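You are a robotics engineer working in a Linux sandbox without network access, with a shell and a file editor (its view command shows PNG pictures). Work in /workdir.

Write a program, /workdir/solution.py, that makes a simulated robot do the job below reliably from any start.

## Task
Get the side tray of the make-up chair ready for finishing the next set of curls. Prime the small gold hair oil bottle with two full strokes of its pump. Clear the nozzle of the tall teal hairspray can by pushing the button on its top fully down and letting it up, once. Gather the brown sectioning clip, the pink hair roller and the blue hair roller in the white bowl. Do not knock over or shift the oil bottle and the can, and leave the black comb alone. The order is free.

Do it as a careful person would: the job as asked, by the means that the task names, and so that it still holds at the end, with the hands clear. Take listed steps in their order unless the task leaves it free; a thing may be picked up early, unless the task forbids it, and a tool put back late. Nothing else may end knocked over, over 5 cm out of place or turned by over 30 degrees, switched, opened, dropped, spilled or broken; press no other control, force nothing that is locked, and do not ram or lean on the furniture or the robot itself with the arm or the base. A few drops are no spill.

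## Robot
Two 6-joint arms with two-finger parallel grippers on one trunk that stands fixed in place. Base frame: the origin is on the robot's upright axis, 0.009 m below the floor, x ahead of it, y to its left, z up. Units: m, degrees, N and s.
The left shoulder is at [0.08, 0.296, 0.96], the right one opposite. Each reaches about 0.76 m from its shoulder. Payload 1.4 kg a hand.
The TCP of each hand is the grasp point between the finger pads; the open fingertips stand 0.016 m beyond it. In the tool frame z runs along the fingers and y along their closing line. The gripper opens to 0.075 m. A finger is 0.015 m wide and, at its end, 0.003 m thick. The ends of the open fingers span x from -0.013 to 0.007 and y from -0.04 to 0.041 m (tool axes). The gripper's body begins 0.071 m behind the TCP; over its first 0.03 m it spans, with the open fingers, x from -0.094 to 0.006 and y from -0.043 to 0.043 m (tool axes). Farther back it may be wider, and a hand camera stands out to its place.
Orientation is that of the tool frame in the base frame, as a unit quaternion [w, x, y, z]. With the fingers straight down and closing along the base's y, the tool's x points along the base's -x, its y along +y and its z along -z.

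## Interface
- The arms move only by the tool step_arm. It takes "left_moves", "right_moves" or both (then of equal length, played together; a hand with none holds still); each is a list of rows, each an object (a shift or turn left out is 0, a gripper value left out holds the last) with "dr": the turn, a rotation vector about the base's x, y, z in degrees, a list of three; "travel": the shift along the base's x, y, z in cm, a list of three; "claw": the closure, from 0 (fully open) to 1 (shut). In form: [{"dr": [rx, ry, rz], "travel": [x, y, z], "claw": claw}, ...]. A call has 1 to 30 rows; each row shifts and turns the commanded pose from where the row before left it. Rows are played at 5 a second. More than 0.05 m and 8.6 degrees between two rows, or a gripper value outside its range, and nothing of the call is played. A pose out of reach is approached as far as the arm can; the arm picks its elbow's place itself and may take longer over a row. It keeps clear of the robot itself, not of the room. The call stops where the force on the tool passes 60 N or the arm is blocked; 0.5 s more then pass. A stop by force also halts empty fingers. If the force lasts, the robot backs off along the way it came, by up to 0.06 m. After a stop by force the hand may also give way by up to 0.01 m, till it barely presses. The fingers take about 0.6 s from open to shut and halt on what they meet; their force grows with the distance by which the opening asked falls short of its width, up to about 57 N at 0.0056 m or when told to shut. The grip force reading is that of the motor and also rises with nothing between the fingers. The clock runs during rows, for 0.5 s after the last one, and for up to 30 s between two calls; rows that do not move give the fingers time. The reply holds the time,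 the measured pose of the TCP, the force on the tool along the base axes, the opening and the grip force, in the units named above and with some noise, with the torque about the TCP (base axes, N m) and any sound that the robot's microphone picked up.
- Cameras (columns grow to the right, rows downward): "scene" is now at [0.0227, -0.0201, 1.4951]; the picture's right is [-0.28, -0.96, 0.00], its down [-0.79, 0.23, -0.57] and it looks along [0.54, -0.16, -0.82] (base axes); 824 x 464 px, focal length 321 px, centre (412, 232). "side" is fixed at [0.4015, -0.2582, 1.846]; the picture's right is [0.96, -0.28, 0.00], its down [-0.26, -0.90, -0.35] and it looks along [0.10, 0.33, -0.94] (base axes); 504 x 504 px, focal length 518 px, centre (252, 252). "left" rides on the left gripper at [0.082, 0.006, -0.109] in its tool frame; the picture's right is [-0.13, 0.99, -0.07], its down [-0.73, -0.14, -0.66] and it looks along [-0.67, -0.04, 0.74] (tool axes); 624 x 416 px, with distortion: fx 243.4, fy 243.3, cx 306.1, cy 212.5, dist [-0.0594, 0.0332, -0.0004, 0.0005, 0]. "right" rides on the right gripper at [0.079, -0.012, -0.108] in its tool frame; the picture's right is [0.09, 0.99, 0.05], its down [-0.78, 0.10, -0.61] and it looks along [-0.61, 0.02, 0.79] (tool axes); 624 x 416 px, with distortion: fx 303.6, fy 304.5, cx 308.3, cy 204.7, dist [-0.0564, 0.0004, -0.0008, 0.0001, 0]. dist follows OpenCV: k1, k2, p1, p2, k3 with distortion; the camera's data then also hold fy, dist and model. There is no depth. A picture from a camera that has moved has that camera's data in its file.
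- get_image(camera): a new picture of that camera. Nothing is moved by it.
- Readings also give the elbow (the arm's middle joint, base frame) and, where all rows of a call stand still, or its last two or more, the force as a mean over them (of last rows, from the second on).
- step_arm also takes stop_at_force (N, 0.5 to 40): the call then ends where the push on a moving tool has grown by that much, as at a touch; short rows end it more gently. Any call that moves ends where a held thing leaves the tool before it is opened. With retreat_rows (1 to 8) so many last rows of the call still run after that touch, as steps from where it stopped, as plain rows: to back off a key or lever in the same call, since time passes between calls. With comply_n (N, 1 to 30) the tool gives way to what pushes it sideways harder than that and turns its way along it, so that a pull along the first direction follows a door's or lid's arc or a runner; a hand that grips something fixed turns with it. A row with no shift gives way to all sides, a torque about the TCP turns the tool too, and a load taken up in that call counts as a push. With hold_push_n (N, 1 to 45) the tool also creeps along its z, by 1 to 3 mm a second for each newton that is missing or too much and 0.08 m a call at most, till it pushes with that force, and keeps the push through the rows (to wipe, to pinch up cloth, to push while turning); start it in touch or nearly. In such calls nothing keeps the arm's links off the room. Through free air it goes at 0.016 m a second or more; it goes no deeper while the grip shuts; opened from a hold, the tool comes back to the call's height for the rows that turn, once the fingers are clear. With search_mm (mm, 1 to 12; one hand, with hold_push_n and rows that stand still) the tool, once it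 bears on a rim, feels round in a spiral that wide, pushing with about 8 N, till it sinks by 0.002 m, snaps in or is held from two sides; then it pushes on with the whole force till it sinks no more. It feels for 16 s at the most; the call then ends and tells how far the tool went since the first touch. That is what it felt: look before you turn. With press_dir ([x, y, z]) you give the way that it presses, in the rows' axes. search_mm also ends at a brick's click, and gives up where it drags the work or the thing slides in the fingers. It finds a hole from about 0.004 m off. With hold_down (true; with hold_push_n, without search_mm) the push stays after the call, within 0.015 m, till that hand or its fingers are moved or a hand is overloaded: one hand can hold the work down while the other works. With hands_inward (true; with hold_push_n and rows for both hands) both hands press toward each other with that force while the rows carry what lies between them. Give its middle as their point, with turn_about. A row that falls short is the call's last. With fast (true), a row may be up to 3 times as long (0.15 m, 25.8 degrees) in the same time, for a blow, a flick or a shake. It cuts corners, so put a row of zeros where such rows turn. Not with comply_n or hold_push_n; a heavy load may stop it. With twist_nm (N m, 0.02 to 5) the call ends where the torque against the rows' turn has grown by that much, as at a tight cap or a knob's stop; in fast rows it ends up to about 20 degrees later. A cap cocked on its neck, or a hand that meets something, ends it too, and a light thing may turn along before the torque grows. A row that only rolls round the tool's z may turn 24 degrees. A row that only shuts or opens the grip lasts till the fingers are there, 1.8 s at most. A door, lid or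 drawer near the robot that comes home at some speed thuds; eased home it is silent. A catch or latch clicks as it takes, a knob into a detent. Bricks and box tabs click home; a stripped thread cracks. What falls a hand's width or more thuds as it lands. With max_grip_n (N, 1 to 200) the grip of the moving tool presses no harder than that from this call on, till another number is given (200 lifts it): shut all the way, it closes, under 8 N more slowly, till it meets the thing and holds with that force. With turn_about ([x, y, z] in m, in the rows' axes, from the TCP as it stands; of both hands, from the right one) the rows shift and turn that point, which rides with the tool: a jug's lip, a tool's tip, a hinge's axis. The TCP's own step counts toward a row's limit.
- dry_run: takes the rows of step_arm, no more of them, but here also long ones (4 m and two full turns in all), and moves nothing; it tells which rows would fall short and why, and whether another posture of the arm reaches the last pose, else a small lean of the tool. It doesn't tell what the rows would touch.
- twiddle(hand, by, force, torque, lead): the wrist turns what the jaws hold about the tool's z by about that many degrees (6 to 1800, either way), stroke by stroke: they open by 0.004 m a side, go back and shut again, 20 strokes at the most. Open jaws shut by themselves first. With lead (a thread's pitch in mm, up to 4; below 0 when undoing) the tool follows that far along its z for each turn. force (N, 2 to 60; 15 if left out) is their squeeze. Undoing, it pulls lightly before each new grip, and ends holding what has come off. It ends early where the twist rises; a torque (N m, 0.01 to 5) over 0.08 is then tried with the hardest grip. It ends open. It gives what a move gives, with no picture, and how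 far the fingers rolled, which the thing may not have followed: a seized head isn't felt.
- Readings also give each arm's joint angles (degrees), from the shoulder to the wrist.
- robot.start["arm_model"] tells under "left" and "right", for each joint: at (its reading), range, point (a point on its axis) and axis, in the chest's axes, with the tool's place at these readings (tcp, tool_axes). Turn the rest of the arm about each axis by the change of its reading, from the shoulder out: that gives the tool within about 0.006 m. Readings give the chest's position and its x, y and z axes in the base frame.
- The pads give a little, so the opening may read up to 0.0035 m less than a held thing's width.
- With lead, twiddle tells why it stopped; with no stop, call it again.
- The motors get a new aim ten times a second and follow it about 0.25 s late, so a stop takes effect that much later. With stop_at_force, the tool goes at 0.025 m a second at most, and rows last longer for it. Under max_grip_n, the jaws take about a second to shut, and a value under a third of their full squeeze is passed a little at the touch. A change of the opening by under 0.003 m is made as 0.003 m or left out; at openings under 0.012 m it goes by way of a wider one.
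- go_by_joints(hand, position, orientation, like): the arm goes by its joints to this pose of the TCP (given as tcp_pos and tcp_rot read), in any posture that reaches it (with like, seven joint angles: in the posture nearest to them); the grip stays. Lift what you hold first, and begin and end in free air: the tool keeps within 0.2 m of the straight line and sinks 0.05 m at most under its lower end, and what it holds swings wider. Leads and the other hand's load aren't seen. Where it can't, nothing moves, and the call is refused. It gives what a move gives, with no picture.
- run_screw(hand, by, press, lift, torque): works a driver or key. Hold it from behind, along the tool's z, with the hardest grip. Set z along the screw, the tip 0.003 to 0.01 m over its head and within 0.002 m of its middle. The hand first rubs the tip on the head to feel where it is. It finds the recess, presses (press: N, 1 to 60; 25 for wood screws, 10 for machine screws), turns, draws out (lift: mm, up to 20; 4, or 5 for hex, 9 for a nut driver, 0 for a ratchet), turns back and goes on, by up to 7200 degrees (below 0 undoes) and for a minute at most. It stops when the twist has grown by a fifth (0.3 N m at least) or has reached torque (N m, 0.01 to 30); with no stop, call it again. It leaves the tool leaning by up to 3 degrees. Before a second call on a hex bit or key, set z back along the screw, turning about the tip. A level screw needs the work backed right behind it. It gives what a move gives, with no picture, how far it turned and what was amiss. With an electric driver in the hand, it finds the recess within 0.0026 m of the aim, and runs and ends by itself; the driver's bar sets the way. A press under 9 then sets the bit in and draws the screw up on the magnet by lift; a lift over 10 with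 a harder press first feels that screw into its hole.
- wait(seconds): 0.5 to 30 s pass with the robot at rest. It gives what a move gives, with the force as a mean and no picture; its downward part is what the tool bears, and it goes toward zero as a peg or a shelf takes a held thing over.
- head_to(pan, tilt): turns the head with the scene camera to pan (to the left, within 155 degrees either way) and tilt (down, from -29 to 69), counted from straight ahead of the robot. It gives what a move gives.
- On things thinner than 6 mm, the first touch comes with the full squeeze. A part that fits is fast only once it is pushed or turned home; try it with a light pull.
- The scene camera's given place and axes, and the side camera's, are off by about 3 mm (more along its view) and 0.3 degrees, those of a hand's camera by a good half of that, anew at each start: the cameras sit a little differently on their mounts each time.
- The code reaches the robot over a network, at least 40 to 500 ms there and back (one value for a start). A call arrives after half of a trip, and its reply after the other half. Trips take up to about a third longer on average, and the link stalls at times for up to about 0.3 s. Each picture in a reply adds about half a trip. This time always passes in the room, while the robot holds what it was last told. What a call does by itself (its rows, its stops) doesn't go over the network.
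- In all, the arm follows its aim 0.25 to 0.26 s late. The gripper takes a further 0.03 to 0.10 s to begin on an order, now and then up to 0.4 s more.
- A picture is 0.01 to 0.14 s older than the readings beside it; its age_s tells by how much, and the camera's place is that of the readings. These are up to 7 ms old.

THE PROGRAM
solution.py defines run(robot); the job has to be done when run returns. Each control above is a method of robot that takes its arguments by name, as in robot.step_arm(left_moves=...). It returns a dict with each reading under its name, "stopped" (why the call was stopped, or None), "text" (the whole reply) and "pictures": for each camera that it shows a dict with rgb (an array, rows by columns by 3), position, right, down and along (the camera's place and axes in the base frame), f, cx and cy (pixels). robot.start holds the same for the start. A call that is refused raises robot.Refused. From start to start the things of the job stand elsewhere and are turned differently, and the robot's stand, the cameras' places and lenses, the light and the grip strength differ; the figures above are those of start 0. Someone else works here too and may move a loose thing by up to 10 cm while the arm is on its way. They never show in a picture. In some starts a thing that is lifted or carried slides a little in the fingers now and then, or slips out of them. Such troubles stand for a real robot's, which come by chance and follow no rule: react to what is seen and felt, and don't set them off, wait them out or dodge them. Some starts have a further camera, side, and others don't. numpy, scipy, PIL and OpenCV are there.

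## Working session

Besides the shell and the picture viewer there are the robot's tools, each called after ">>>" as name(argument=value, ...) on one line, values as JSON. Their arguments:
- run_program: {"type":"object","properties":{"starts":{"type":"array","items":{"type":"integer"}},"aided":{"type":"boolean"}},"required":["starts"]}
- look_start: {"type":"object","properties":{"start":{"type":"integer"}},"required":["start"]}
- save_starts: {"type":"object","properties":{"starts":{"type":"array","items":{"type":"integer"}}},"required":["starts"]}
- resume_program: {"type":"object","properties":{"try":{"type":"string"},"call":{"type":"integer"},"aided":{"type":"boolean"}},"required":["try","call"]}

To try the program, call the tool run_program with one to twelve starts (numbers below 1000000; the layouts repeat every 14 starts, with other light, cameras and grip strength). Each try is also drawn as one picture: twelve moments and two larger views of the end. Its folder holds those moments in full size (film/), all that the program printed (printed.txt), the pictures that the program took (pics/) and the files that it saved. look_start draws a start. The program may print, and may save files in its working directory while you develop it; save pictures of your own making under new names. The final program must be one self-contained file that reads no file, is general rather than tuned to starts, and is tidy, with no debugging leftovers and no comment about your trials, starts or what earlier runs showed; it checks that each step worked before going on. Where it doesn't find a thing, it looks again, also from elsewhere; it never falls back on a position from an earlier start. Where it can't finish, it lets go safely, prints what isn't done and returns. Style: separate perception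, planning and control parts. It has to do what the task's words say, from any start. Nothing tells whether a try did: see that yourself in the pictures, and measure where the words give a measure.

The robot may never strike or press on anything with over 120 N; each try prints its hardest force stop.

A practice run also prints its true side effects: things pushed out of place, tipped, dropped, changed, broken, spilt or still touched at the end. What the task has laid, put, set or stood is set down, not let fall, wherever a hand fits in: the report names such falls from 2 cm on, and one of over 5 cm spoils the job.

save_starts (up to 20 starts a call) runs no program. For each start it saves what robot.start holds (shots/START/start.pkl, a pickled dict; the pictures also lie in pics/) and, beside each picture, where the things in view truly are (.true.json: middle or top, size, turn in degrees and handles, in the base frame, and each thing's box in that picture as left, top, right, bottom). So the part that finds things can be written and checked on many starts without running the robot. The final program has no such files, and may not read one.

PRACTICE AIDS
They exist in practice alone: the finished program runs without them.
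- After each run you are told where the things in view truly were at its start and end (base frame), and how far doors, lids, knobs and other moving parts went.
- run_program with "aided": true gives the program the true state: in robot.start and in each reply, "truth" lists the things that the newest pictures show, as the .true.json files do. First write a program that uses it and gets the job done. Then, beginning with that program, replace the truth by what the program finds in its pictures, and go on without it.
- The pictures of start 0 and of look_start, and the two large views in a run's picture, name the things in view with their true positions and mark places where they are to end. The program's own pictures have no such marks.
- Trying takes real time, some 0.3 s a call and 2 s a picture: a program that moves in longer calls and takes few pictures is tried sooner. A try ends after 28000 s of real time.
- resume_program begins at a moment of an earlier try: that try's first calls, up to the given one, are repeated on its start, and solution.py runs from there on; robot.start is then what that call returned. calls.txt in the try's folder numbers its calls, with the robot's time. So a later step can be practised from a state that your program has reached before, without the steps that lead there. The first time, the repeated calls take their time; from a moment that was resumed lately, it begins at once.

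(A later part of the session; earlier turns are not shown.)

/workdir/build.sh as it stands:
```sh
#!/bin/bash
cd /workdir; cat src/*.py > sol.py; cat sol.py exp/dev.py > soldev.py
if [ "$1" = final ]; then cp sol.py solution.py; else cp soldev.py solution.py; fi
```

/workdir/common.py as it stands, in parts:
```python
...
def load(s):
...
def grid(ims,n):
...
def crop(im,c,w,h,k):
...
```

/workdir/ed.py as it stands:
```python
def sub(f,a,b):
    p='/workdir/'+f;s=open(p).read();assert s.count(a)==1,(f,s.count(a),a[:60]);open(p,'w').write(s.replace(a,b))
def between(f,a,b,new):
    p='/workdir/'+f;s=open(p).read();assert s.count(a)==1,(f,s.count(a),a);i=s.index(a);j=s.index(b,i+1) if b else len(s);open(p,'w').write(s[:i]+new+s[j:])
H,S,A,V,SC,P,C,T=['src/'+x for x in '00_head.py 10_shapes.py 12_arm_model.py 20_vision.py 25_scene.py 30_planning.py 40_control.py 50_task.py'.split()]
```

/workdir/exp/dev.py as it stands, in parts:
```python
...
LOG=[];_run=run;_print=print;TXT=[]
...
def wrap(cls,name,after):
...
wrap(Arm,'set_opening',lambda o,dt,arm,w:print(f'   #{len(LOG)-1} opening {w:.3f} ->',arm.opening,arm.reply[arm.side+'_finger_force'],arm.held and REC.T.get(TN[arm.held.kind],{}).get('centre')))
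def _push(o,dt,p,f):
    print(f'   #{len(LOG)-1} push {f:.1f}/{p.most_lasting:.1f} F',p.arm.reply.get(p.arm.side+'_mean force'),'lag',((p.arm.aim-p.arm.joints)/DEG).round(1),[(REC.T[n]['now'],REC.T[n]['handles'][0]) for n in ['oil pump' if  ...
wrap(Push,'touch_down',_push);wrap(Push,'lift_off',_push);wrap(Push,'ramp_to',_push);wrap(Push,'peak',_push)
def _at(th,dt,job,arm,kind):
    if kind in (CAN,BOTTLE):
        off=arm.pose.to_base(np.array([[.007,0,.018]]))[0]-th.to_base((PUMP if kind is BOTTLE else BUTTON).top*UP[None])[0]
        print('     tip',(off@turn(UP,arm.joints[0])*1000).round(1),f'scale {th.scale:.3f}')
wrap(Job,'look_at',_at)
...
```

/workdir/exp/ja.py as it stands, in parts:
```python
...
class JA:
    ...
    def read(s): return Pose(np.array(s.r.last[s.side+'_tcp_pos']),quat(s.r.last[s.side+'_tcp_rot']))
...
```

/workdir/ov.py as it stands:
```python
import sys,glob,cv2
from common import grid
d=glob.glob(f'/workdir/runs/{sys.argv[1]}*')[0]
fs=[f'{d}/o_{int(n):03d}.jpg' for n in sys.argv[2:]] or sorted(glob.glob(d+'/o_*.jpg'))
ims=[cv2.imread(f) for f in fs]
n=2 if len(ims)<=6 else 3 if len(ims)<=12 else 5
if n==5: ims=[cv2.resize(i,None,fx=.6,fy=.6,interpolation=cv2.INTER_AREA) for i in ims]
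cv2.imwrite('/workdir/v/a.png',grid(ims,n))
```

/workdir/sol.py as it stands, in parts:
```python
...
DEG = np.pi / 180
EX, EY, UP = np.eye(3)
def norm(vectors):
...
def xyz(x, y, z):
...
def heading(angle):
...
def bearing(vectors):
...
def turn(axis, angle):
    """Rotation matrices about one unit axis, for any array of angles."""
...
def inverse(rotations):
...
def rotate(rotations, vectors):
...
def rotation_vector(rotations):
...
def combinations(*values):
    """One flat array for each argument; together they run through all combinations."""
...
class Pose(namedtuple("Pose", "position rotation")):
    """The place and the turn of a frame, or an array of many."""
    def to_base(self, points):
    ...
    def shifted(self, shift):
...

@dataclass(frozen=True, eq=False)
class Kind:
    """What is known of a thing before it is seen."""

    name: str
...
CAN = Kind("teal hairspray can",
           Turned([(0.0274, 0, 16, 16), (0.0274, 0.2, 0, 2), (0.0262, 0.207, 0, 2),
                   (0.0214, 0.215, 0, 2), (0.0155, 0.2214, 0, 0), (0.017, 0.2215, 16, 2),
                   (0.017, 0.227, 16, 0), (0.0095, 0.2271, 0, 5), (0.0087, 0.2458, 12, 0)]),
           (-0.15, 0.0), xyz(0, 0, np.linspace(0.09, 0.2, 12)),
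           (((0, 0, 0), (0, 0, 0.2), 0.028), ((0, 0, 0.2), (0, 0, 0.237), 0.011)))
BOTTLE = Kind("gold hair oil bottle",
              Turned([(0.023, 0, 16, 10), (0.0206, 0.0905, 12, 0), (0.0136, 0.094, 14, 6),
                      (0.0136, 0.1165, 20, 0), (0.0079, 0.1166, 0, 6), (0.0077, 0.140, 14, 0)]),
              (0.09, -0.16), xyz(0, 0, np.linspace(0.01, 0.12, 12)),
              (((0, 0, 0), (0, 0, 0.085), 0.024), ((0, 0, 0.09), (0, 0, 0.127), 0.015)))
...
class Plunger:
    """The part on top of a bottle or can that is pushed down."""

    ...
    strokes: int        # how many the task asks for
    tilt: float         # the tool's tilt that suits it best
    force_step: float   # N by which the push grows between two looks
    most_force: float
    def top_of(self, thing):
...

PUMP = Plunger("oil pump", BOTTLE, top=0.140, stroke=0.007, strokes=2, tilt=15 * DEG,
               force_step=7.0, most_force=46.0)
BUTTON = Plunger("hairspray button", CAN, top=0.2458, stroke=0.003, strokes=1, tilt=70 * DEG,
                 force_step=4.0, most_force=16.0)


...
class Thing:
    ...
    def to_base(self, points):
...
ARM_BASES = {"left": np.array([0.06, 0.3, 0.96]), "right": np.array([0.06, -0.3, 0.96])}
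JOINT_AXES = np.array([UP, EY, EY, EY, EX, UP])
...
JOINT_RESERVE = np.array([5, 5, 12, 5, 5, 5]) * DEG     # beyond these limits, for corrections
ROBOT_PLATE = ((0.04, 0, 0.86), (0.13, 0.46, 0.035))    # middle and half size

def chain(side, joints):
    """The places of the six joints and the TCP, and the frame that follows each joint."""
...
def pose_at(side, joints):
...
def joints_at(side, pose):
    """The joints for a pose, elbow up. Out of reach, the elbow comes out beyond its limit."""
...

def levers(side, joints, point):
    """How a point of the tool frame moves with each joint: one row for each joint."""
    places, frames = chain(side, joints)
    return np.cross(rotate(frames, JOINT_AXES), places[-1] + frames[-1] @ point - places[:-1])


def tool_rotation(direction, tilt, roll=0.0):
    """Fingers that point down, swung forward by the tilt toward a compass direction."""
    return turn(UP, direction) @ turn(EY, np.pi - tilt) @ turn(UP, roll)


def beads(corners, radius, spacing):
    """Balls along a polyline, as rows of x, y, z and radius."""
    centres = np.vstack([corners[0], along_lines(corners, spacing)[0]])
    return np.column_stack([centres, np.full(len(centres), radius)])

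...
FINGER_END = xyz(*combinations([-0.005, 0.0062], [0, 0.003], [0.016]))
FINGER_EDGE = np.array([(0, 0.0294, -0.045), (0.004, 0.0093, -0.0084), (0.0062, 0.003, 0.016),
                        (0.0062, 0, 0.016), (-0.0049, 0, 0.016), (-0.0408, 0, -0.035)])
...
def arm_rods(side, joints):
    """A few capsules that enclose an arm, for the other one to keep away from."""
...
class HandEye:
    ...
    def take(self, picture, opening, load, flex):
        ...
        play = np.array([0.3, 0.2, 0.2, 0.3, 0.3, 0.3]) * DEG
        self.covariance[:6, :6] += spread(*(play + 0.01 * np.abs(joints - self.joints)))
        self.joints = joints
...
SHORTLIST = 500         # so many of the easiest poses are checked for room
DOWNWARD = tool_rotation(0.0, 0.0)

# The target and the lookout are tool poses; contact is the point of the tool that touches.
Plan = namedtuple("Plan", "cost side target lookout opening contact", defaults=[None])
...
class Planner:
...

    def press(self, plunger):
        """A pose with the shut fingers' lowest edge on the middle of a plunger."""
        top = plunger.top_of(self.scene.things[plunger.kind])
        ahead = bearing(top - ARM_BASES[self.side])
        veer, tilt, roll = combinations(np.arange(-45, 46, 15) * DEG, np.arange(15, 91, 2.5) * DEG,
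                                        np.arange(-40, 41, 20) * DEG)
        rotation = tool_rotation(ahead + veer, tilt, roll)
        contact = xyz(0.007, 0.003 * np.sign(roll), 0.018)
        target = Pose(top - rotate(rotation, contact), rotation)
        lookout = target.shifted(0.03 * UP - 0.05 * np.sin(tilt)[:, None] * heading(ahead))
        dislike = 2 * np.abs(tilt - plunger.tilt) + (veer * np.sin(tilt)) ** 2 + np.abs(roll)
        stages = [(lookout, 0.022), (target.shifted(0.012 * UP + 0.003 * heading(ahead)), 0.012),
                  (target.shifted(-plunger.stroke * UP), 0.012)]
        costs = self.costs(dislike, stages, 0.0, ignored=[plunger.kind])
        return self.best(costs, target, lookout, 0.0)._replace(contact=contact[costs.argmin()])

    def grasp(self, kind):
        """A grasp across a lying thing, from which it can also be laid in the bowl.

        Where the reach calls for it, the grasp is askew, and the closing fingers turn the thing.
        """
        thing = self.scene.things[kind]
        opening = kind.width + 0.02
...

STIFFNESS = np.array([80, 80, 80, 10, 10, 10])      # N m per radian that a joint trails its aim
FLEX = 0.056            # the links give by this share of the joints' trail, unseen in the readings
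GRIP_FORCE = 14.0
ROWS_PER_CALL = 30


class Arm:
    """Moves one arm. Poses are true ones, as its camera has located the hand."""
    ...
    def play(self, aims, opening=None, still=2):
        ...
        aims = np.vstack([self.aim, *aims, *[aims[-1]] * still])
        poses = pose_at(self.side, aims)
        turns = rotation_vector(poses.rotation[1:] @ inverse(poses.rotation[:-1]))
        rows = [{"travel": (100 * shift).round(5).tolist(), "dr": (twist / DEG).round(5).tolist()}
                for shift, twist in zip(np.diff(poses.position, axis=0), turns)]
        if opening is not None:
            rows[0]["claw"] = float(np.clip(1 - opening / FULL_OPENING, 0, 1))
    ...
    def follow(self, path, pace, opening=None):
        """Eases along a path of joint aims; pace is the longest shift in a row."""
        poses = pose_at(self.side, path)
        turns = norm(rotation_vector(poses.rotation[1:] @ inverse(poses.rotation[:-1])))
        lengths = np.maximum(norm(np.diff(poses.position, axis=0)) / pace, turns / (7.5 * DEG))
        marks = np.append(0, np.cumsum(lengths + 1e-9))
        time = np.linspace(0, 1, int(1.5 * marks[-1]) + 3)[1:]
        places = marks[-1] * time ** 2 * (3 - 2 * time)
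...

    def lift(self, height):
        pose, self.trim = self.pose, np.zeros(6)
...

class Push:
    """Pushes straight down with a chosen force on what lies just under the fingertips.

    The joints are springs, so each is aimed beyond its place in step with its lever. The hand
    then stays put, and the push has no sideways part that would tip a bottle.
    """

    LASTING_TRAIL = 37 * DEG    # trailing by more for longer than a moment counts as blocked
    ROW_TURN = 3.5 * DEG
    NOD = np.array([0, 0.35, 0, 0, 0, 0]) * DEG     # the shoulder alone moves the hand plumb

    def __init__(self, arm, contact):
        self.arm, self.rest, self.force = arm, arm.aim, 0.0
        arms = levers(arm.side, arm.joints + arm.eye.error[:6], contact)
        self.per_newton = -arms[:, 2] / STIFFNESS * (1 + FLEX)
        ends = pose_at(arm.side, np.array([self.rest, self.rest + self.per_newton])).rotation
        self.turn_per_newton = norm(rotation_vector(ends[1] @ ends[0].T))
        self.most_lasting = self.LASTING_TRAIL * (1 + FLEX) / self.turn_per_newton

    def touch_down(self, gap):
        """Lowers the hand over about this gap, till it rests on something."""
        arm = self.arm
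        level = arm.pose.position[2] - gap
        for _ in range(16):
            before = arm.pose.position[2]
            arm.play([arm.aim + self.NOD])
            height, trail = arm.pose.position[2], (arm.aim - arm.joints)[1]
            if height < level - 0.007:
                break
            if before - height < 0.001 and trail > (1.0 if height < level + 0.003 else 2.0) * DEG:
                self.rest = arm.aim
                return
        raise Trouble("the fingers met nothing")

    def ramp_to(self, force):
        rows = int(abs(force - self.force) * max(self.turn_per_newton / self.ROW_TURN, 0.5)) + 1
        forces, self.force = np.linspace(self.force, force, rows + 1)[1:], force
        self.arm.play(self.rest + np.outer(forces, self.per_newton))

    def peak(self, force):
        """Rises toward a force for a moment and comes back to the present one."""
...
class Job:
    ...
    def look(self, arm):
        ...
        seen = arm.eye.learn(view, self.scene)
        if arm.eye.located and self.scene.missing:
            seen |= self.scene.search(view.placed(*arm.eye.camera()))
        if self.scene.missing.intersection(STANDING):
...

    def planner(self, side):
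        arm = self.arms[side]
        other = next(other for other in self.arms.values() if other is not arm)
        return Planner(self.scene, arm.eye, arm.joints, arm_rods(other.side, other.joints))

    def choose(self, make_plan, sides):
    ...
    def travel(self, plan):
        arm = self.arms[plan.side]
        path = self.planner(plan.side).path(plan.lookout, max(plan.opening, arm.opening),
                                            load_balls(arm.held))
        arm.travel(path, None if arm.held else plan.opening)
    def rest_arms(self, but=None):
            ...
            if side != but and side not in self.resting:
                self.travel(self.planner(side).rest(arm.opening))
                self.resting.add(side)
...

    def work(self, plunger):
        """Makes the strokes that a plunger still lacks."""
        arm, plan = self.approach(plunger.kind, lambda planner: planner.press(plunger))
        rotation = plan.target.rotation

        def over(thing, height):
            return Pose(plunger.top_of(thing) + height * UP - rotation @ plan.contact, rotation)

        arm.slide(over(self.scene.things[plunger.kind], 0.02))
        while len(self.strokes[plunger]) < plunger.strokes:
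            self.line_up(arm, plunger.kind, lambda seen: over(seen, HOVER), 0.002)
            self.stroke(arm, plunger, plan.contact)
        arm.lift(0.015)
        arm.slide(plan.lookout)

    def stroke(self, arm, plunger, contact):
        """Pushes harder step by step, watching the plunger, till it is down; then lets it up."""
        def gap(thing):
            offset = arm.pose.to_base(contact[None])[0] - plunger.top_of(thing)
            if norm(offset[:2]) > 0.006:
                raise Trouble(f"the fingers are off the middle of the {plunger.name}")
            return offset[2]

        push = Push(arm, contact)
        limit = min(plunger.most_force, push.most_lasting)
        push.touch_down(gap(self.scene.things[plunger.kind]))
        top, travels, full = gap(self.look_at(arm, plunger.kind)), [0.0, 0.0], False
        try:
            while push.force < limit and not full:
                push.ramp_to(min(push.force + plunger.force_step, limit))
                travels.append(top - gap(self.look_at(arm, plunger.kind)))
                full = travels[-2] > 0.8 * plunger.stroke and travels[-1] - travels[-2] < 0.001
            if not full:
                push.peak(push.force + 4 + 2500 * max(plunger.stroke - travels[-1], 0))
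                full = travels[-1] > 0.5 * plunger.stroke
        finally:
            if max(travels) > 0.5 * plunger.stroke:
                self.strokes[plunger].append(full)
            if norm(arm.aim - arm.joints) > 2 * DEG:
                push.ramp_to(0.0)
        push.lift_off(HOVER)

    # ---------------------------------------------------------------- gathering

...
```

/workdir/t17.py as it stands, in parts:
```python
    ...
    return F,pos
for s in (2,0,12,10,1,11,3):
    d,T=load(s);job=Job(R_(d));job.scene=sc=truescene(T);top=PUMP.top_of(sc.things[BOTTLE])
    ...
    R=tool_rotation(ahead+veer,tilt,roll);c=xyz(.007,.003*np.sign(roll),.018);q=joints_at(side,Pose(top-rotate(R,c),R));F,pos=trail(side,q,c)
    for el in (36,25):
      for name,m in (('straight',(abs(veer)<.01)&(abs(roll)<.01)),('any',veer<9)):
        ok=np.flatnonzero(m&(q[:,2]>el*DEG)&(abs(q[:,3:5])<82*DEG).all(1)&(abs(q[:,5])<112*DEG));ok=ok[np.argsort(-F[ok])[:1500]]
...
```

```bash
cd /workdir && sed -i "s/for el in (36,25)/for el in (32,)/; s/(('straight',(abs(veer)<.01)&(abs(roll)<.01)),('any',veer<9))/[(f't{t} r{r}',(tilt<=t*DEG+.001)\&(abs(roll)<=r*DEG+.001)) for t in (70,80,86) for r in (0,30)]/; s/for s in (2,0,12,10,1,11,3)/for s in (2,0,12,1)/" t17.py && OMP_NUM_THREADS=1 python t17.py; python ov.py 015_start2 221 223 229 133 135 197 2>&1 | tail -1; ls runs/015_start2/o_*
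```

```text
2 right r 0.691 now [21. 60. 45. 18. -0. -0.] [20.652  0.232]
    32 t70 r0 F 22.4 pos 0.229 veer,tilt,roll [40. 69.  0.] [ 11.  68.  35.  18. -45. -23.]
    32 t70 r30 F 23.6 pos 0.242 veer,tilt,roll [30. 66. 30.] [ 11.  69.  34.  17. -36.  11.]
    32 t80 r0 F 23.9 pos 0.227 veer,tilt,roll [50. 80.  0.] [  8.  74.  33.   4. -61. -19.]
    32 t80 r30 F 25.6 pos 0.247 veer,tilt,roll [40. 76. 30.] [  8.  74.  32.   6. -50.  12.]
    32 t86 r0 F 23.9 pos 0.227 veer,tilt,roll [50. 80.  0.] [  8.  74.  33.   4. -61. -19.]
    32 t86 r30 F 25.6 pos 0.247 veer,tilt,roll [40. 76. 30.] [  8.  74.  32.   6. -50.  12.]
0 right r 0.650 now [17. 54. 49. 28. -0. -0.] [22.997  0.221]
    32 t70 r0 F 25.8 pos 0.220 veer,tilt,roll [50. 66.  0.] [  6.  66.  33.  34. -53. -37.]
    32 t70 r30 F 27.6 pos 0.236 veer,tilt,roll [-40.  63. -30.] [29. 65. 35. 29. 44. -0.]
    32 t80 r0 F 27.7 pos 0.224 veer,tilt,roll [-60.  80.   0.] [32. 71. 34. 19. 72. 33.]
    32 t80 r30 F 30.5 pos 0.246 veer,tilt,roll [50. 80. 30.] [  2.  67.  47.  -1. -63.   9.]
    32 t86 r0 F 28.2 pos 0.216 veer,tilt,roll [60. 86.  0.] [  2.  68.  49. -12. -75. -15.]
    32 t86 r30 F 32.6 pos 0.240 veer,tilt,roll [60. 86. 15.] [  1.  75.  35.  -4. -75.  -1.]
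12 left r 0.583 now [-24.  49.  51.  44. -10. -14.] [29.752  0.204]
    32 t70 r0 F 32.8 pos 0.204 veer,tilt,roll [40. 39.  0.] [-28.  58.  33.  59. -27. -38.]
    32 t70 r30 F 36.2 pos 0.240 veer,tilt,roll [60. 68. 30.] [-38.  65.  35.  48. -64. -26.]
    32 t80 r0 F 32.8 pos 0.204 veer,tilt,roll [40. 39.  0.] [-28.  58.  33.  59. -27. -38.]
    32 t80 r30 F 36.9 pos 0.244 veer,tilt,roll [60. 80. 30.] [-40.  58.  60.  11. -74.  -8.]
    32 t86 r0 F 32.8 pos 0.204 veer,tilt,roll [40. 39.  0.] [-28.  58.  33.  59. -27. -38.]
    32 t86 r30 F 40.5 pos 0.241 veer,tilt,roll [60. 86. 30.] [-41.  58.  70. -19. -78.  11.]
1 right r 0.597 now [ 2. 49. 52. 39. -0. -0.] [27.616  0.207]
    32 t70 r0 F 30.8 pos 0.214 veer,tilt,roll [60. 62.  0.] [-11.  63.  33.  55. -58. -57.]
    32 t70 r30 F 33.6 pos 0.230 veer,tilt,roll [50. 57. 30.] [-11.  63.  34.  48. -48. -16.]
    32 t80 r0 F 30.8 pos 0.214 veer,tilt,roll [60. 62.  0.] [-11.  63.  33.  55. -58. -57.]
    32 t80 r30 F 36.4 pos 0.249 veer,tilt,roll [60. 80. 30.] [-15.  62.  52.  14. -74.  -7.]
    32 t86 r0 F 30.8 pos 0.214 veer,tilt,roll [60. 62.  0.] [-11.  63.  33.  55. -58. -57.]
    32 t86 r30 F 39.6 pos 0.246 veer,tilt,roll [60. 86. 30.] [-16.  62.  63. -16. -77.  12.]
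ValueError: all the input arrays must have same number of dimensions, but the array at index 0 has 1 dimension(s) and the array at index 1 has 3 dimension(s)
runs/015_start2/o_003.jpg
runs/015_start2/o_005.jpg
runs/015_start2/o_012.jpg
runs/015_start2/o_018.jpg
runs/015_start2/o_023.jpg
runs/015_start2/o_026.jpg
runs/015_start2/o_038.jpg
runs/015_start2/o_041.jpg
runs/015_start2/o_048.jpg
runs/015_start2/o_054.jpg
runs/015_start2/o_060.jpg
runs/015_start2/o_069.jpg
runs/015_start2/o_072.jpg
runs/015_start2/o_079.jpg
runs/015_start2/o_085.jpg
runs/015_start2/o_089.jpg
runs/015_start2/o_102.jpg
runs/015_start2/o_105.jpg
runs/015_start2/o_112.jpg
runs/015_start2/o_118.jpg
runs/015_start2/o_124.jpg
runs/015_start2/o_135.jpg
runs/015_start2/o_137.jpg
runs/015_start2/o_141.jpg
runs/015_start2/o_148.jpg
runs/015_start2/o_154.jpg
runs/015_start2/o_166.jpg
runs/015_start2/o_169.jpg
runs/015_start2/o_176.jpg
runs/015_start2/o_182.jpg
runs/015_start2/o_188.jpg
runs/015_start2/o_195.jpg
runs/015_start2/o_197.jpg
runs/015_start2/o_199.jpg
runs/015_start2/o_203.jpg
runs/015_start2/o_210.jpg
runs/015_start2/o_216.jpg
runs/015_start2/o_223.jpg
runs/015_start2/o_225.jpg
runs/015_start2/o_227.jpg
runs/015_start2/o_229.jpg
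runs/015_start2/o_241.jpg
runs/015_start2/o_243.jpg
runs/015_start2/o_246.jpg
runs/015_start2/o_249.jpg
runs/015_start2/o_254.jpg
runs/015_start2/o_260.jpg
runs/015_start2/o_262.jpg
runs/015_start2/o_265.jpg
runs/015_start2/o_270.jpg
runs/015_start2/o_272.jpg
runs/015_start2/o_279.jpg
runs/015_start2/o_281.jpg
runs/015_start2/o_283.jpg
runs/015_start2/o_285.jpg
runs/015_start2/o_287.jpg
runs/015_start2/o_291.jpg
runs/015_start2/o_296.jpg
runs/015_start2/o_302.jpg
```

```bash
cd /workdir && python - <<'E'
from common import *
L=pickle.load(open('runs/015_start2/log.pkl','rb'))
ims=[]
for i in (26,195,197,199,223,229):
    p=L[i][2]['pictures']['right'];im=p['rgb'][:,:,::-1]
    ims.append(crop(np.ascontiguousarray(im),(330,215),130,130,4))
cv2.imwrite('v/a.png',np.vstack([grid(ims,3),cv2.resize(grid([cv2.imread(f'runs/015_start2/o_{i}.jpg') for i in (197,225)],2),(1560,520))]))
E
```

```text
(no output)
```

View /workdir/v/a.png

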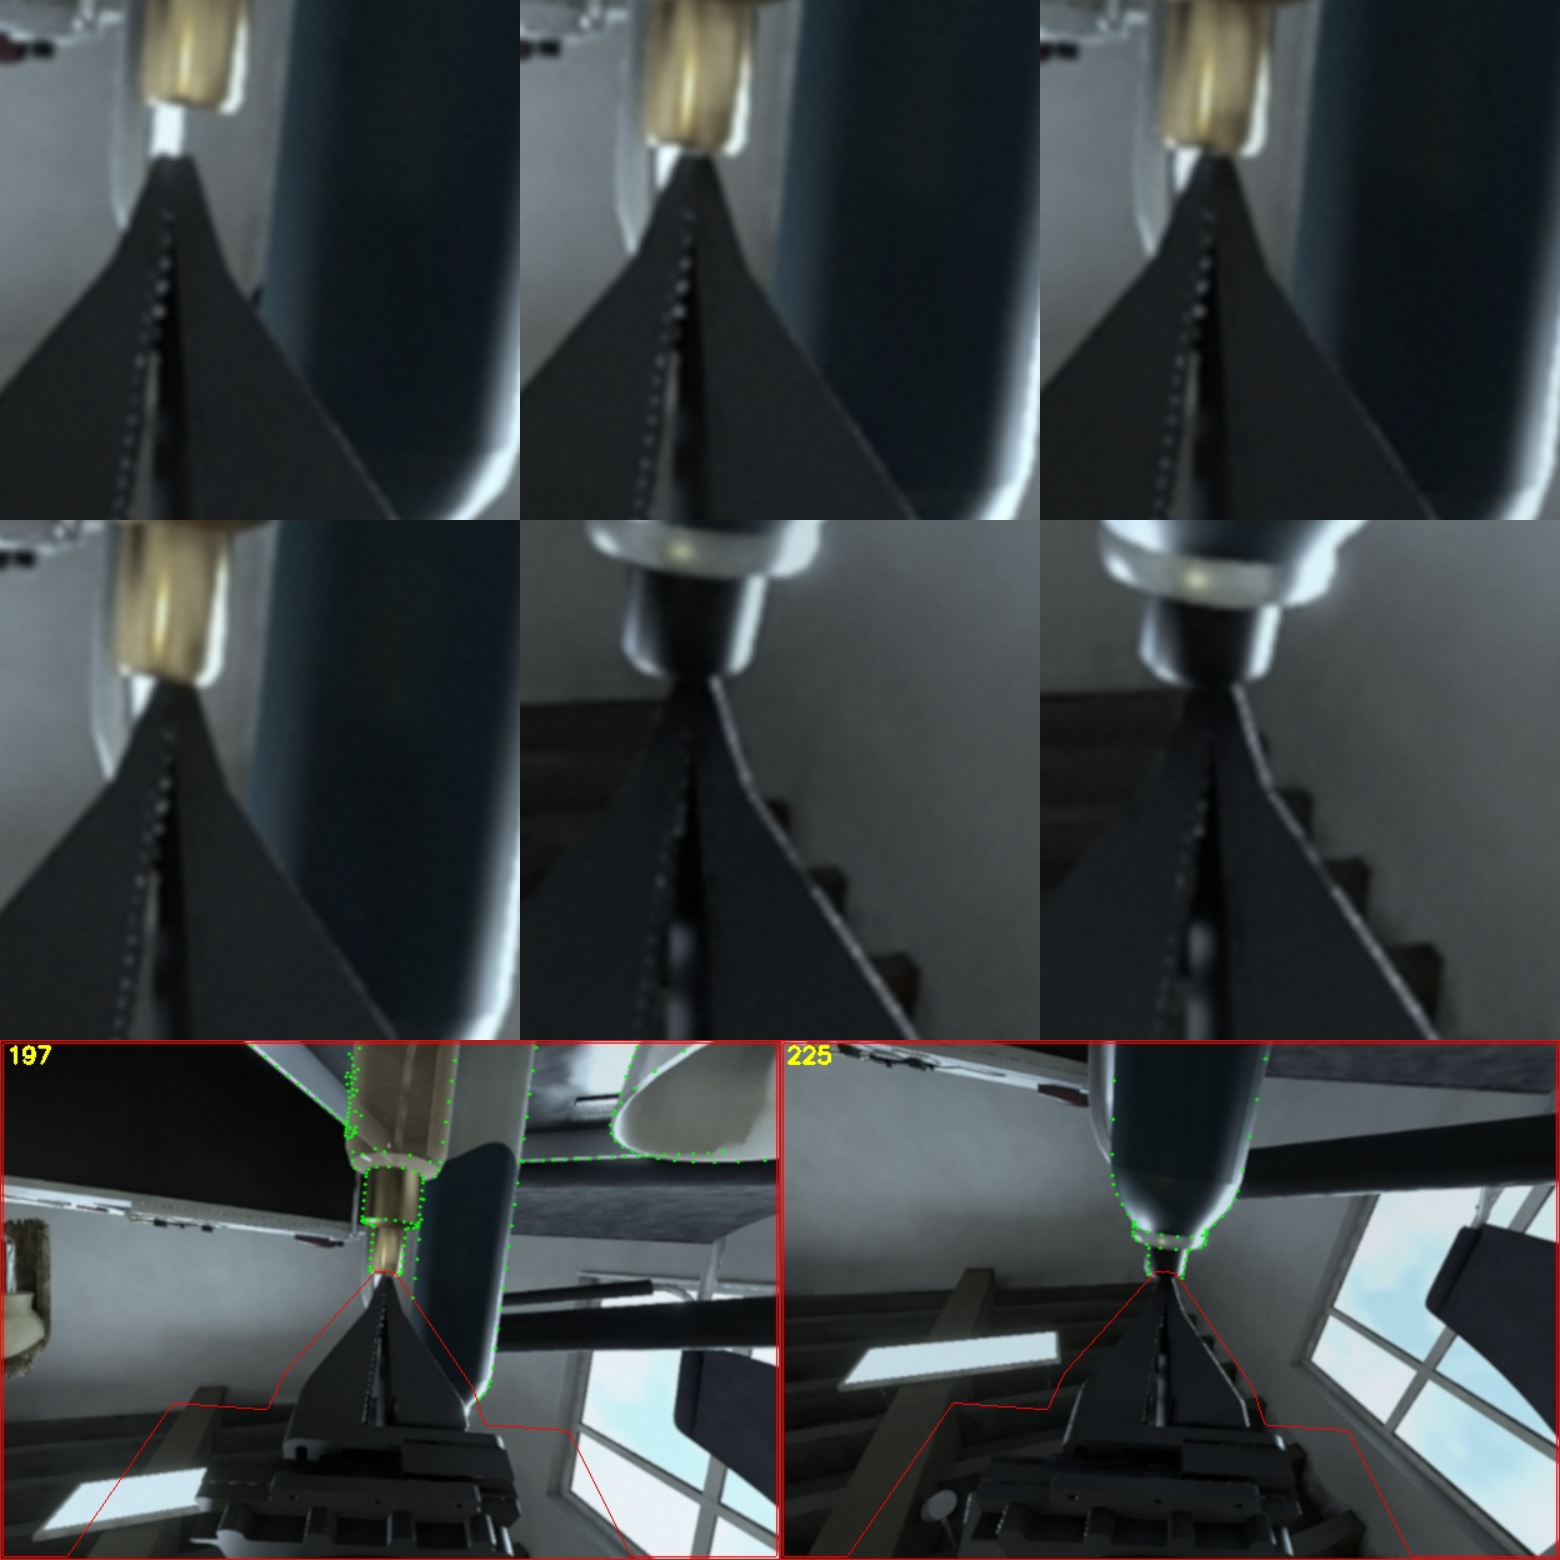

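```bash
cd /workdir && cat > t18.py <<'E'
from t14 import *
def trail(side,q,c):
    pl,fr=chain(side,q);tip=pl[:,-1]+rotate(fr[:,-1],c);ax=rotate(fr,JOINT_AXES)
    lev=np.cross(ax,tip[:,None]-pl[:,:-1]);per=-lev[...,2]/STIFFNESS
    rot=norm((ax*per[...,None]).sum(1));F=39*DEG/rot
    pos=norm(pose_at(side,q+per*F[:,None]).position-pl[:,-1])
    return F,pos
for s in range(14):
  d,T=load(s);job=Job(R_(d));job.scene=sc=truescene(T)
  for PL in (PUMP,BUTTON):
    top=PL.top_of(sc.things[PL.kind])
    side=min(ARM_BASES,key=lambda k:norm(top-ARM_BASES[k]));P=Planner(sc,job.arms[side].eye,job.arms[side].joints,[])
    ahead=bearing(top-ARM_BASES[side]);out=f'{s} {PL.name[:3]} {side[0]} r%.2f'%norm((top-ARM_BASES[side])[:2])
    veer,tilt,roll=combinations(np.arange(-90,91,5)*DEG,np.array([66,72])*DEG,np.array([-90,90])*DEG)
    R=tool_rotation(ahead+veer,tilt,roll);c=xyz(.0,.004*np.sign(roll),.014);q=joints_at(side,Pose(top-rotate(R,c),R));F,pos=trail(side,q,c)
    for m in (tilt<1.2,tilt>1.2):
        ok=np.flatnonzero(m&(q[:,2]>30*DEG)&(q[:,2]<160*DEG)&(abs(q[:,3:5])<78*DEG).all(1)&(abs(q[:,5])<110*DEG));ok=ok[np.argsort(-F[ok])[:1500]]
        g=P.clearance(q[ok],0.,ignored=[PL.kind]) if len(ok) else np.array([]);ok=ok[g>.012];g=g[g>.012]
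        if not len(ok): out+=' | none';continue
        i=ok[0];out+=' | F %.0f pos %.2f v%.0f r%.0f g%.0f '%(F[i],pos[i],veer[i]/DEG,roll[i]/DEG,g[0]*1000)+str((q[i]/DEG).round().astype(int).tolist())
    print(out)
E
OMP_NUM_THREADS=1 python t18.py
```

```text
0 oil r r0.65 | F 29 pos 0.25 v40 r90 g37 [3, 66, 47, 15, -48, 60] | F 31 pos 0.26 v-45 r-90 g14 [33, 70, 42, 11, 56, -62]
0 hai r r0.69 | F 22 pos 0.24 v-20 r-90 g45 [32, 58, 40, 19, 27, -77] | F 23 pos 0.24 v-25 r-90 g45 [33, 59, 44, 9, 34, -77]
1 oil r r0.60 | F 36 pos 0.26 v55 r90 g37 [-15, 69, 36, 40, -60, 39] | F 37 pos 0.26 v55 r90 g37 [-16, 66, 48, 23, -65, 46]
1 hai r r0.63 | F 29 pos 0.24 v-40 r-90 g45 [22, 55, 43, 30, 48, -60] | F 32 pos 0.25 v-45 r-90 g45 [24, 57, 43, 23, 56, -61]
2 oil r r0.69 | F 25 pos 0.25 v-30 r-90 g26 [33, 70, 42, 9, 38, -70] | F 26 pos 0.26 v35 r90 g31 [7, 74, 38, 4, -45, 71]
2 hai l r0.73 | F 19 pos 0.24 v-5 r-90 g45 [-18, 63, 32, 19, 10, -86] | F 20 pos 0.25 v-15 r-90 g41 [-15, 67, 31, 12, 22, -82]
3 oil r r0.52 | F 40 pos 0.23 v-65 r-90 g28 [34, 61, 53, 53, 65, -14] | F 39 pos 0.23 v55 r90 g33 [-5, 49, 84, 8, -67, 41]
3 hai r r0.58 | F 35 pos 0.24 v-50 r-90 g45 [33, 54, 47, 38, 57, -46] | F 37 pos 0.25 v55 r90 g45 [-2, 59, 42, 37, -65, 45]
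4 oil r r0.49 | F 41 pos 0.23 v70 r90 g36 [-31, 61, 51, 68, -66, 0] | F 40 pos 0.22 v55 r90 g35 [-33, 42, 94, 9, -68, 38]
4 hai r r0.51 | F 39 pos 0.23 v-60 r-90 g35 [16, 47, 53, 58, 64, -24] | F 39 pos 0.23 v-60 r-90 g27 [16, 45, 61, 46, 70, -29]
5 oil r r0.53 | F 39 pos 0.24 v65 r90 g35 [8, 66, 42, 58, -65, 15] | F 39 pos 0.24 v60 r90 g35 [7, 57, 66, 28, -69, 31]
5 hai l r0.58 | F 35 pos 0.24 v50 r90 g45 [-48, 54, 46, 39, -57, 46] | F 37 pos 0.25 v55 r90 g45 [-49, 58, 41, 38, -65, 45]
6 oil r r0.48 | F 41 pos 0.22 v70 r90 g36 [-25, 60, 53, 68, -66, 0] | F 40 pos 0.22 v55 r90 g36 [-26, 41, 95, 9, -68, 37]
6 hai r r0.51 | F 39 pos 0.23 v-60 r-90 g41 [22, 48, 52, 58, 64, -24] | F 39 pos 0.23 v-60 r-90 g33 [22, 45, 61, 46, 70, -29]
7 oil r r0.50 | F 41 pos 0.23 v70 r90 g34 [5, 65, 44, 70, -66, 1] | F 40 pos 0.22 v-55 r-90 g13 [45, 44, 90, 9, 67, -39]
7 hai r r0.55 | F 37 pos 0.24 v-55 r-90 g45 [47, 50, 50, 47, 61, -36] | F 39 pos 0.25 v-60 r-90 g45 [48, 56, 43, 51, 69, -32]
8 oil r r0.52 | F 40 pos 0.23 v65 r90 g37 [-25, 61, 51, 55, -65, 14] | F 39 pos 0.23 v60 r90 g37 [-26, 53, 72, 27, -70, 30]
8 hai r r0.55 | F 37 pos 0.24 v-55 r-90 g45 [18, 51, 47, 49, 61, -37] | F 39 pos 0.25 v60 r90 g45 [-19, 58, 38, 53, -69, 33]
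9 oil r r0.43 | F 42 pos 0.21 v-75 r-90 g25 [38, 56, 61, 78, 65, 16] | F 41 pos 0.20 v50 r90 g33 [-8, 31, 115, -5, -66, 42]
9 hai r r0.50 | F 40 pos 0.23 v-65 r-90 g45 [37, 54, 39, 75, 65, -12] | F 39 pos 0.23 v60 r90 g45 [-4, 42, 66, 45, -70, 27]
10 oil r r0.54 | F 39 pos 0.24 v65 r90 g37 [-10, 69, 34, 62, -65, 16] | F 39 pos 0.24 v60 r90 g37 [-11, 57, 63, 30, -69, 32]
10 hai r r0.58 | F 35 pos 0.24 v-50 r-90 g45 [32, 51, 48, 40, 57, -46] | F 37 pos 0.25 v55 r90 g45 [-4, 55, 44, 39, -65, 45]
11 oil r r0.58 | F 36 pos 0.25 v55 r90 g36 [-4, 64, 48, 33, -60, 38] | F 38 pos 0.26 v60 r90 g33 [-5, 72, 36, 39, -68, 35]
11 hai r r0.63 | F 29 pos 0.24 v-40 r-90 g45 [33, 55, 44, 28, 48, -60] | F 32 pos 0.25 v-45 r-90 g45 [34, 58, 44, 22, 56, -61]
12 oil l r0.58 | F 36 pos 0.25 v55 r90 g34 [-40, 63, 48, 34, -60, 38] | F 38 pos 0.26 v60 r90 g34 [-40, 71, 37, 39, -68, 35]
12 hai l r0.59 | F 35 pos 0.24 v50 r90 g45 [-33, 55, 40, 43, -57, 46] | F 37 pos 0.25 v55 r90 g45 [-34, 60, 36, 42, -65, 45]
13 oil r r0.43 | F 41 pos 0.20 v70 r90 g34 [-8, 48, 73, 64, -66, -6] | F 41 pos 0.20 v50 r90 g35 [-10, 30, 115, -4, -66, 42]
13 hai r r0.48 | F 40 pos 0.22 v65 r90 g45 [-1, 49, 48, 73, -66, 11] | F 40 pos 0.22 v55 r90 g45 [-2, 32, 83, 29, -68, 37]
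```

```bash
cd /workdir && cp -r src exp/src_v1 && python - <<'E'
from ed import *
between(A,'def levers(','def tool_rotation','''def levers(side, joints, point):
    """How a point of the tool frame moves with each joint: one row for each joint."""
    places, frames = chain(side, joints)
    place = places[..., -1:, :] + rotate(frames[..., -1:, :, :], point)
    return np.cross(rotate(frames, JOINT_AXES), place - places[..., :-1, :])


def trail_per_newton(side, joints, point):
    """By how much each joint, and the hand, trails its aim when this point pushes down."""
    trail = -levers(side, joints, point)[..., 2] / STIFFNESS
    axes = rotate(chain(side, joints)[1], JOINT_AXES)
    return trail, norm((trail[..., None] * axes).sum(-2))


''')
sub(A,"ROBOT_PLATE =",'''STIFFNESS = np.array([80, 80, 80, 10, 10, 10])          # N m per radian that a joint trails its aim
FLEX = 0.056            # the links give by this share of the joints' trail, unseen in the readings
LASTING_TRAIL = 37 * DEG    # a hand that trails by more for longer than a moment counts as blocked
ROBOT_PLATE =''')
between(C,'STIFFNESS = ','GRIP_FORCE','')
between(P,'    def press(self','    def grasp(','''    def press(self, plunger):
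        """A pose with the back of a shut finger nearly flat on a plunger.

        The farther the hand points aside, the shorter the wrist's lever and the harder it can push.
        """
        top = plunger.top_of(self.scene.things[plunger.kind])
        direction = bearing(top - ARM_BASES[self.side]) + np.arange(-60, 61, 2.5) * DEG
        plans = []
        for finger in (-1, 1):
            contact = FINGER_BACK * (1, finger, 1)
            rotation = tool_rotation(direction, PRESS_TILT, finger * np.pi / 2)
            target = Pose(top - rotation @ contact, rotation)
            lookout = target.shifted(0.035 * UP - 0.04 * heading(direction))
            trail = trail_per_newton(self.side, self.eye.joints_for(target), contact)[1]
            weakness = np.maximum(plunger.most_force - LASTING_TRAIL / trail, 0)
            stages = [(lookout, 0.025), (target.shifted(0.01 * UP), 0.02),
                      (target.shifted(-plunger.stroke * UP), 0.02)]
            costs = self.costs(0.25 * weakness, stages, 0.0, ignored=[plunger.kind])
            plans.append(self.best(costs, target, lookout, 0.0)._replace(contact=contact))
        return min(plans, key=lambda plan: plan.cost)

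''')
sub(P,"DOWNWARD = tool_rotation(0.0, 0.0)\n","DOWNWARD = tool_rotation(0.0, 0.0)\nPRESS_TILT = 69 * DEG\n")
sub(A,"FINGER_EDGE = ","FINGER_BACK = np.array([0.0, 0.0035, 0.015])\nFINGER_EDGE = ")
sub(S,"    tilt: float         # the tool's tilt that suits it best\n","")
between(S,'PUMP = Plunger(','\n\n@dataclass(frozen=True, eq=False)\nclass Thing','''PUMP = Plunger("oil pump", BOTTLE, top=0.140, stroke=0.007, strokes=2,
               force_step=7.0, most_force=46.0)
BUTTON = Plunger("hairspray button", CAN, top=0.2458, stroke=0.003, strokes=1,
                 force_step=4.0, most_force=20.0)
''')
sub(C,'''    def lift(self, height):''','''    def pose_with(self, point, place):
        """The pose that brings a point of the tool to a place by shoulder and wrist alone."""
        joints, used = self.joints - self.flex, [1, 3, 4]
        for _ in range(2):
            lack = place - self.eye.true_pose(joints).to_base(point[None])[0]
            arms = levers(self.side, joints + self.eye.error[:6], point)[used]
            joints[used] += np.linalg.solve(arms @ arms.T + 0.01 ** 2 * np.eye(3), arms @ lack)
        return self.eye.true_pose(joints)

    def relax(self):
        """Aims the joints where they are, so that their friction holds back no push."""
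        self.trim = np.zeros(6)
        self.play([self.joints])

    def lift(self, height):''')
between(C,'class Push:',None,'''class Push:
    """Pushes straight down with a chosen force on what lies just under the fingertips.

    The joints are springs, so each is aimed beyond its place in step with its lever. The push
    then has no sideways part that would tip a bottle. The shoulder alone, which moves the hand
    plumb, follows what gives way; it is aimed farther by what its friction takes.
    """

    SHOULDER = np.eye(6)[1]
    PACE = 0.016

    def __init__(self, arm, contact):
        self.arm, self.force = arm, 0.0
        joints = arm.joints + arm.eye.error[:6]
        self.per_newton, trail = trail_per_newton(arm.side, joints, contact)
        self.per_metre = self.SHOULDER / -levers(arm.side, joints, contact)[1, 2]
        self.most_lasting = LASTING_TRAIL / trail
        self.friction_down = self.friction_up = np.zeros(6)
        self.way_back = []

    def nod(self, drop):
        """Lowers the hand by the shoulder, or raises it; gives what the friction took."""
        arm, way = self.arm, np.sign(drop)
        goal = arm.joints + drop * self.per_metre
        aim = arm.aim + (goal + way * 0.3 * DEG - arm.aim) * self.SHOULDER
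        for _ in range(8):
            arm.play([aim])
            lack = (goal - arm.joints) * self.SHOULDER
            if way * lack[1] < 0.0012 * self.per_metre[1]:
                break
            aim = aim + lack
        return way * np.clip(way * (arm.aim - arm.joints), 0, 1.6 * DEG) * self.SHOULDER

    def touch_down(self, gap):
        level = self.arm.pose.position[2] - gap
        self.friction_up = self.nod(-0.003)
        self.friction_down = self.nod(self.arm.pose.position[2] - level - 0.001)
        self.way_back = [self.arm.joints]

    def aim_for(self, force, sinking):
        place = self.arm.joints + FLEX * (force - self.force) * self.per_newton
        return place + force * self.per_newton + sinking * self.per_metre + self.friction_down

    def rise_to(self, force, sinking):
        """Pushes harder, expecting the fingers to sink by about so much."""
        self.arm.follow(np.linspace(self.arm.aim, self.aim_for(force, sinking), 4), self.PACE)
        self.force = force
        self.way_back.insert(0, self.arm.joints + force * self.per_newton)

    def peak(self, force, sinking):
        """Pushes harder for a moment, by as much as two rows can, and eases off again."""
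        begin, end = self.arm.aim, self.way_back[0] + self.friction_up
        rise = self.aim_for(force, sinking) - begin
        for share in np.arange(1, 0, -0.02):
            top = begin + share * rise
            aims = np.array([begin, (begin + top) / 2, top, (top + end) / 2, end])
            if row_shares(self.arm.side, aims, 0.049, 8.5 * DEG).max() < 1:
                break
        self.arm.play(aims[1:])
        return self.force + share * (force - self.force)

    def let_up(self, gap):
        """Goes back through the states of the push, and lifts off."""
        arm = self.arm
        if norm(arm.aim - arm.joints) > 2 * DEG:
            arm.follow(np.vstack([arm.aim, self.way_back + self.friction_up]), self.PACE)
        below = (arm.joints - self.way_back[-1])[1] / self.per_metre[1]
        self.nod(-max(below + gap, 0.002))
        arm.trim = arm.aim - arm.joints


''')
sub(C,'''        poses = pose_at(self.side, path)
        turns = norm(rotation_vector(poses.rotation[1:] @ inverse(poses.rotation[:-1])))
        lengths = np.maximum(norm(np.diff(poses.position, axis=0)) / pace, turns / (7.5 * DEG))
        marks = np.append(0, np.cumsum(lengths + 1e-9))
''','''        marks = np.append(0, np.cumsum(row_shares(self.side, path, pace, 7.5 * DEG) + 1e-9))
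''')
sub(C,'''        poses = pose_at(self.side, aims)
        turns = rotation_vector(poses.rotation[1:] @ inverse(poses.rotation[:-1]))
        rows = [{"travel": (100 * shift).round(5).tolist(), "dr": (twist / DEG).round(5).tolist()}
                for shift, twist in zip(np.diff(poses.position, axis=0), turns)]
''','''        rows = [{"travel": (100 * shift).round(5).tolist(), "dr": (twist / DEG).round(5).tolist()}
                for shift, twist in zip(*tool_steps(self.side, aims))]
''')
sub(C,'class Arm:','''def tool_steps(side, path):
    """The tool's shifts and turns from each posture of a path to the next."""
    poses = pose_at(side, path)
    return (np.diff(poses.position, axis=0),
            rotation_vector(poses.rotation[1:] @ inverse(poses.rotation[:-1])))


def row_shares(side, path, longest_shift, longest_turn):
    """How many rows each step of a path takes."""
    shifts, turns = tool_steps(side, path)
    return np.maximum(norm(shifts) / longest_shift, norm(turns) / longest_turn)


class Arm:''')
between(T,'    def work(self','    # ---------------------------------------------------------------- gathering','''    def work(self, plunger):
        """Makes the strokes that a plunger still lacks."""
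        arm, plan = self.approach(plunger.kind, lambda planner: planner.press(plunger))
        if arm.opening > 0.002:
            arm.set_opening(0.0)
        rotation = plan.target.rotation

        def over(thing, height):
            return Pose(plunger.top_of(thing) + height * UP - rotation @ plan.contact, rotation)

        self.line_up(arm, plunger.kind, lambda seen: over(seen, 0.018), 0.004)
        while len(self.strokes[plunger]) < plunger.strokes:
            self.line_up(arm, plunger.kind, lambda seen: over(seen, HOVER), 0.002)
            self.stroke(arm, plunger, plan.contact)
        arm.lift(0.015)
        arm.slide(plan.lookout)

    def stroke(self, arm, plunger, contact):
        """Pushes harder step by step, watching the plunger, till it is down; then lets it up."""
        def travel(thing):
            offset = arm.pose.to_base(contact[None])[0] - plunger.top_of(thing)
            if norm(offset[:2]) > 0.0065:
                raise Trouble(f"the fingers are off the middle of the {plunger.name}")
            return -offset[2]

        arm.relax()
        push = Push(arm, contact)
        limit = min(plunger.most_force, push.most_lasting)
        forces = np.linspace(0, limit, int(limit / plunger.force_step + 1.7))[1:]
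        push.touch_down(-travel(self.scene.things[plunger.kind]))
        travels, full = [0.0], False
        try:
            travels.append(travel(self.look_at(arm, plunger.kind)))
            for force in forces:
                push.rise_to(force, 0.35 * (plunger.stroke - travels[-1]))
                travels.append(travel(self.look_at(arm, plunger.kind)))
                full = travels[-2] > 0.55 * plunger.stroke and travels[-1] - travels[-2] < 0.0007
                if full:
                    break
            else:
                rest = max(plunger.stroke - travels[-1], 0)
                push.peak(limit + 6 + 3500 * rest, rest)
                full = travels[-1] > 0.5 * plunger.stroke
                travels.append(plunger.stroke)
        finally:
            if max(travels) > 0.6 * plunger.stroke:
                self.strokes[plunger].append(full)
            push.let_up(HOVER)

''')
sub(SC,'0.01 * np.abs(joints - self.joints)','0.035 * np.abs(joints - self.joints)')
s=open('exp/dev.py').read()
s=s.replace("def _push(o,dt,p,f):","def _push(o,dt,p,f,*a):").replace("wrap(Push,'lift_off',_push);wrap(Push,'ramp_to',_push)","wrap(Push,'let_up',_push);wrap(Push,'rise_to',_push)")
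s=s.replace("push {f:.1f}/","push {o or f:.1f}/")
s=s.replace("off=arm.pose.to_base(np.array([[.007,0,.018]]))[0]","off=arm.pose.to_base((FINGER_BACK*(1,-np.sign(arm.pose.rotation[2,1]),1))[None])[0]").replace("turn(UP,arm.joints[0])","turn(UP,bearing(arm.pose.rotation[:,2]))")
s=s.replace("def _at(","wrap(Push,'nod',lambda o,dt,p,d:print(f'   #{len(LOG)-1} nod {d*1000:.1f} {o[1]/DEG:.2f}'))\nONLY_PRESS=True\nif ONLY_PRESS: Job.gather=lambda s,k:None\ndef _at(")
open('exp/dev.py','w').write(s)
E
./build.sh && OMP_NUM_THREADS=1 python t14.py | cut -d'|' -f1,6,7 | sed 's/mount.*\])\]//'
```

```text
0  | pump r c5.0 t69 s3 r61 g38/41 0+1s | tton r c0.2 t69 s12 r78 g45/40 0+0s 
1  | pump r c3.6 t69 s-15 r42 g38/27 0+0s | tton r c0.3 t69 s-3 r80 g45/26 0+0s 
2  | pump r c5.9 t69 s33 r-70 g25/43 0+0s | tton r c0.9 t69 s30 r-87 g45/26 0+0s 
3  | pump r c2.9 t69 s35 r-27 g31/38 0+0s | tton r c0.4 t69 s27 r-81 g45/43 0+1s 
4  | pump r c2.9 t69 s-32 r23 g37/31 0+1s | tton r c0.4 t69 s-16 r82 g45/38 0+1s 
5  | pump r c3.0 t69 s7 r28 g36/36 0+1s | tton r c0.4 t69 s21 r81 g45/39 0+1s 
6  | pump r c2.8 t69 s-26 r23 g37/35 0+1s | tton r c0.4 t69 s-10 r82 g45/36 0+1s 
7  | pump r c2.9 t69 s4 r25 g35/30 0+1s | tton r c0.4 t69 s17 r81 g45/34 0+1s 
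8  | pump r c3.0 t69 s-26 r27 g38/30 0+1s | tton r c0.4 t69 s-11 r81 g45/37 0+1s 
9  | pump r c2.6 t69 s-8 r34 g33/33 0+1s | tton r c0.3 t69 s6 r83 g45/26 0+0s 
10  | pump r c3.1 t69 s-10 r28 g38/42 0+1s | tton r c0.4 t69 s4 r81 g45/43 0+1s 
11  | pump r c3.5 t69 s-5 r41 g37/43 0+1s | tton r c0.3 t69 s7 r80 g45/28 0+0s 
12  | pump r c5.0 t69 s50 r-61 g27/43 0+0s | tton r c0.4 t69 s47 r-81 g45/29 0+0s 
13  | pump r c2.6 t69 s-9 r34 g36/36 0+1s | tton r c0.3 t69 s8 r83 g45/26 0+0s 
```

```bash
cd /workdir && python - <<'E'
from ed import *
sub(T,'''        if arm.eye.located and self.scene.missing:
''','''        if arm.eye.located and self.scene.missing and view.axes[2, 2] < -0.5:
''')
sub(T,'''        return Planner(self.scene, arm.eye, arm.joints, arm_rods(other.side, other.joints))
''','''        rods = arm_rods(other.side, other.joints) if other.side in self.resting or at_once else []
        return Planner(self.scene, arm.eye, arm.joints, rods)
''')
sub(T,'''    def planner(self, side):
''','''    def planner(self, side, at_once=False):
        """Unless the move follows at once, the other arm will have been drawn back."""
''')
sub(T,'''self.planner(plan.side).path(plan.lookout, max(plan.opening, arm.opening),
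                                            load_balls(arm.held))''','''self.planner(plan.side, at_once=True).path(
            plan.lookout, max(plan.opening, arm.opening), load_balls(arm.held))''')
sub(T,"self.planner(side).rest(","self.planner(side, at_once=True).rest(")
E
./build.sh
```

```text
(no output)
```

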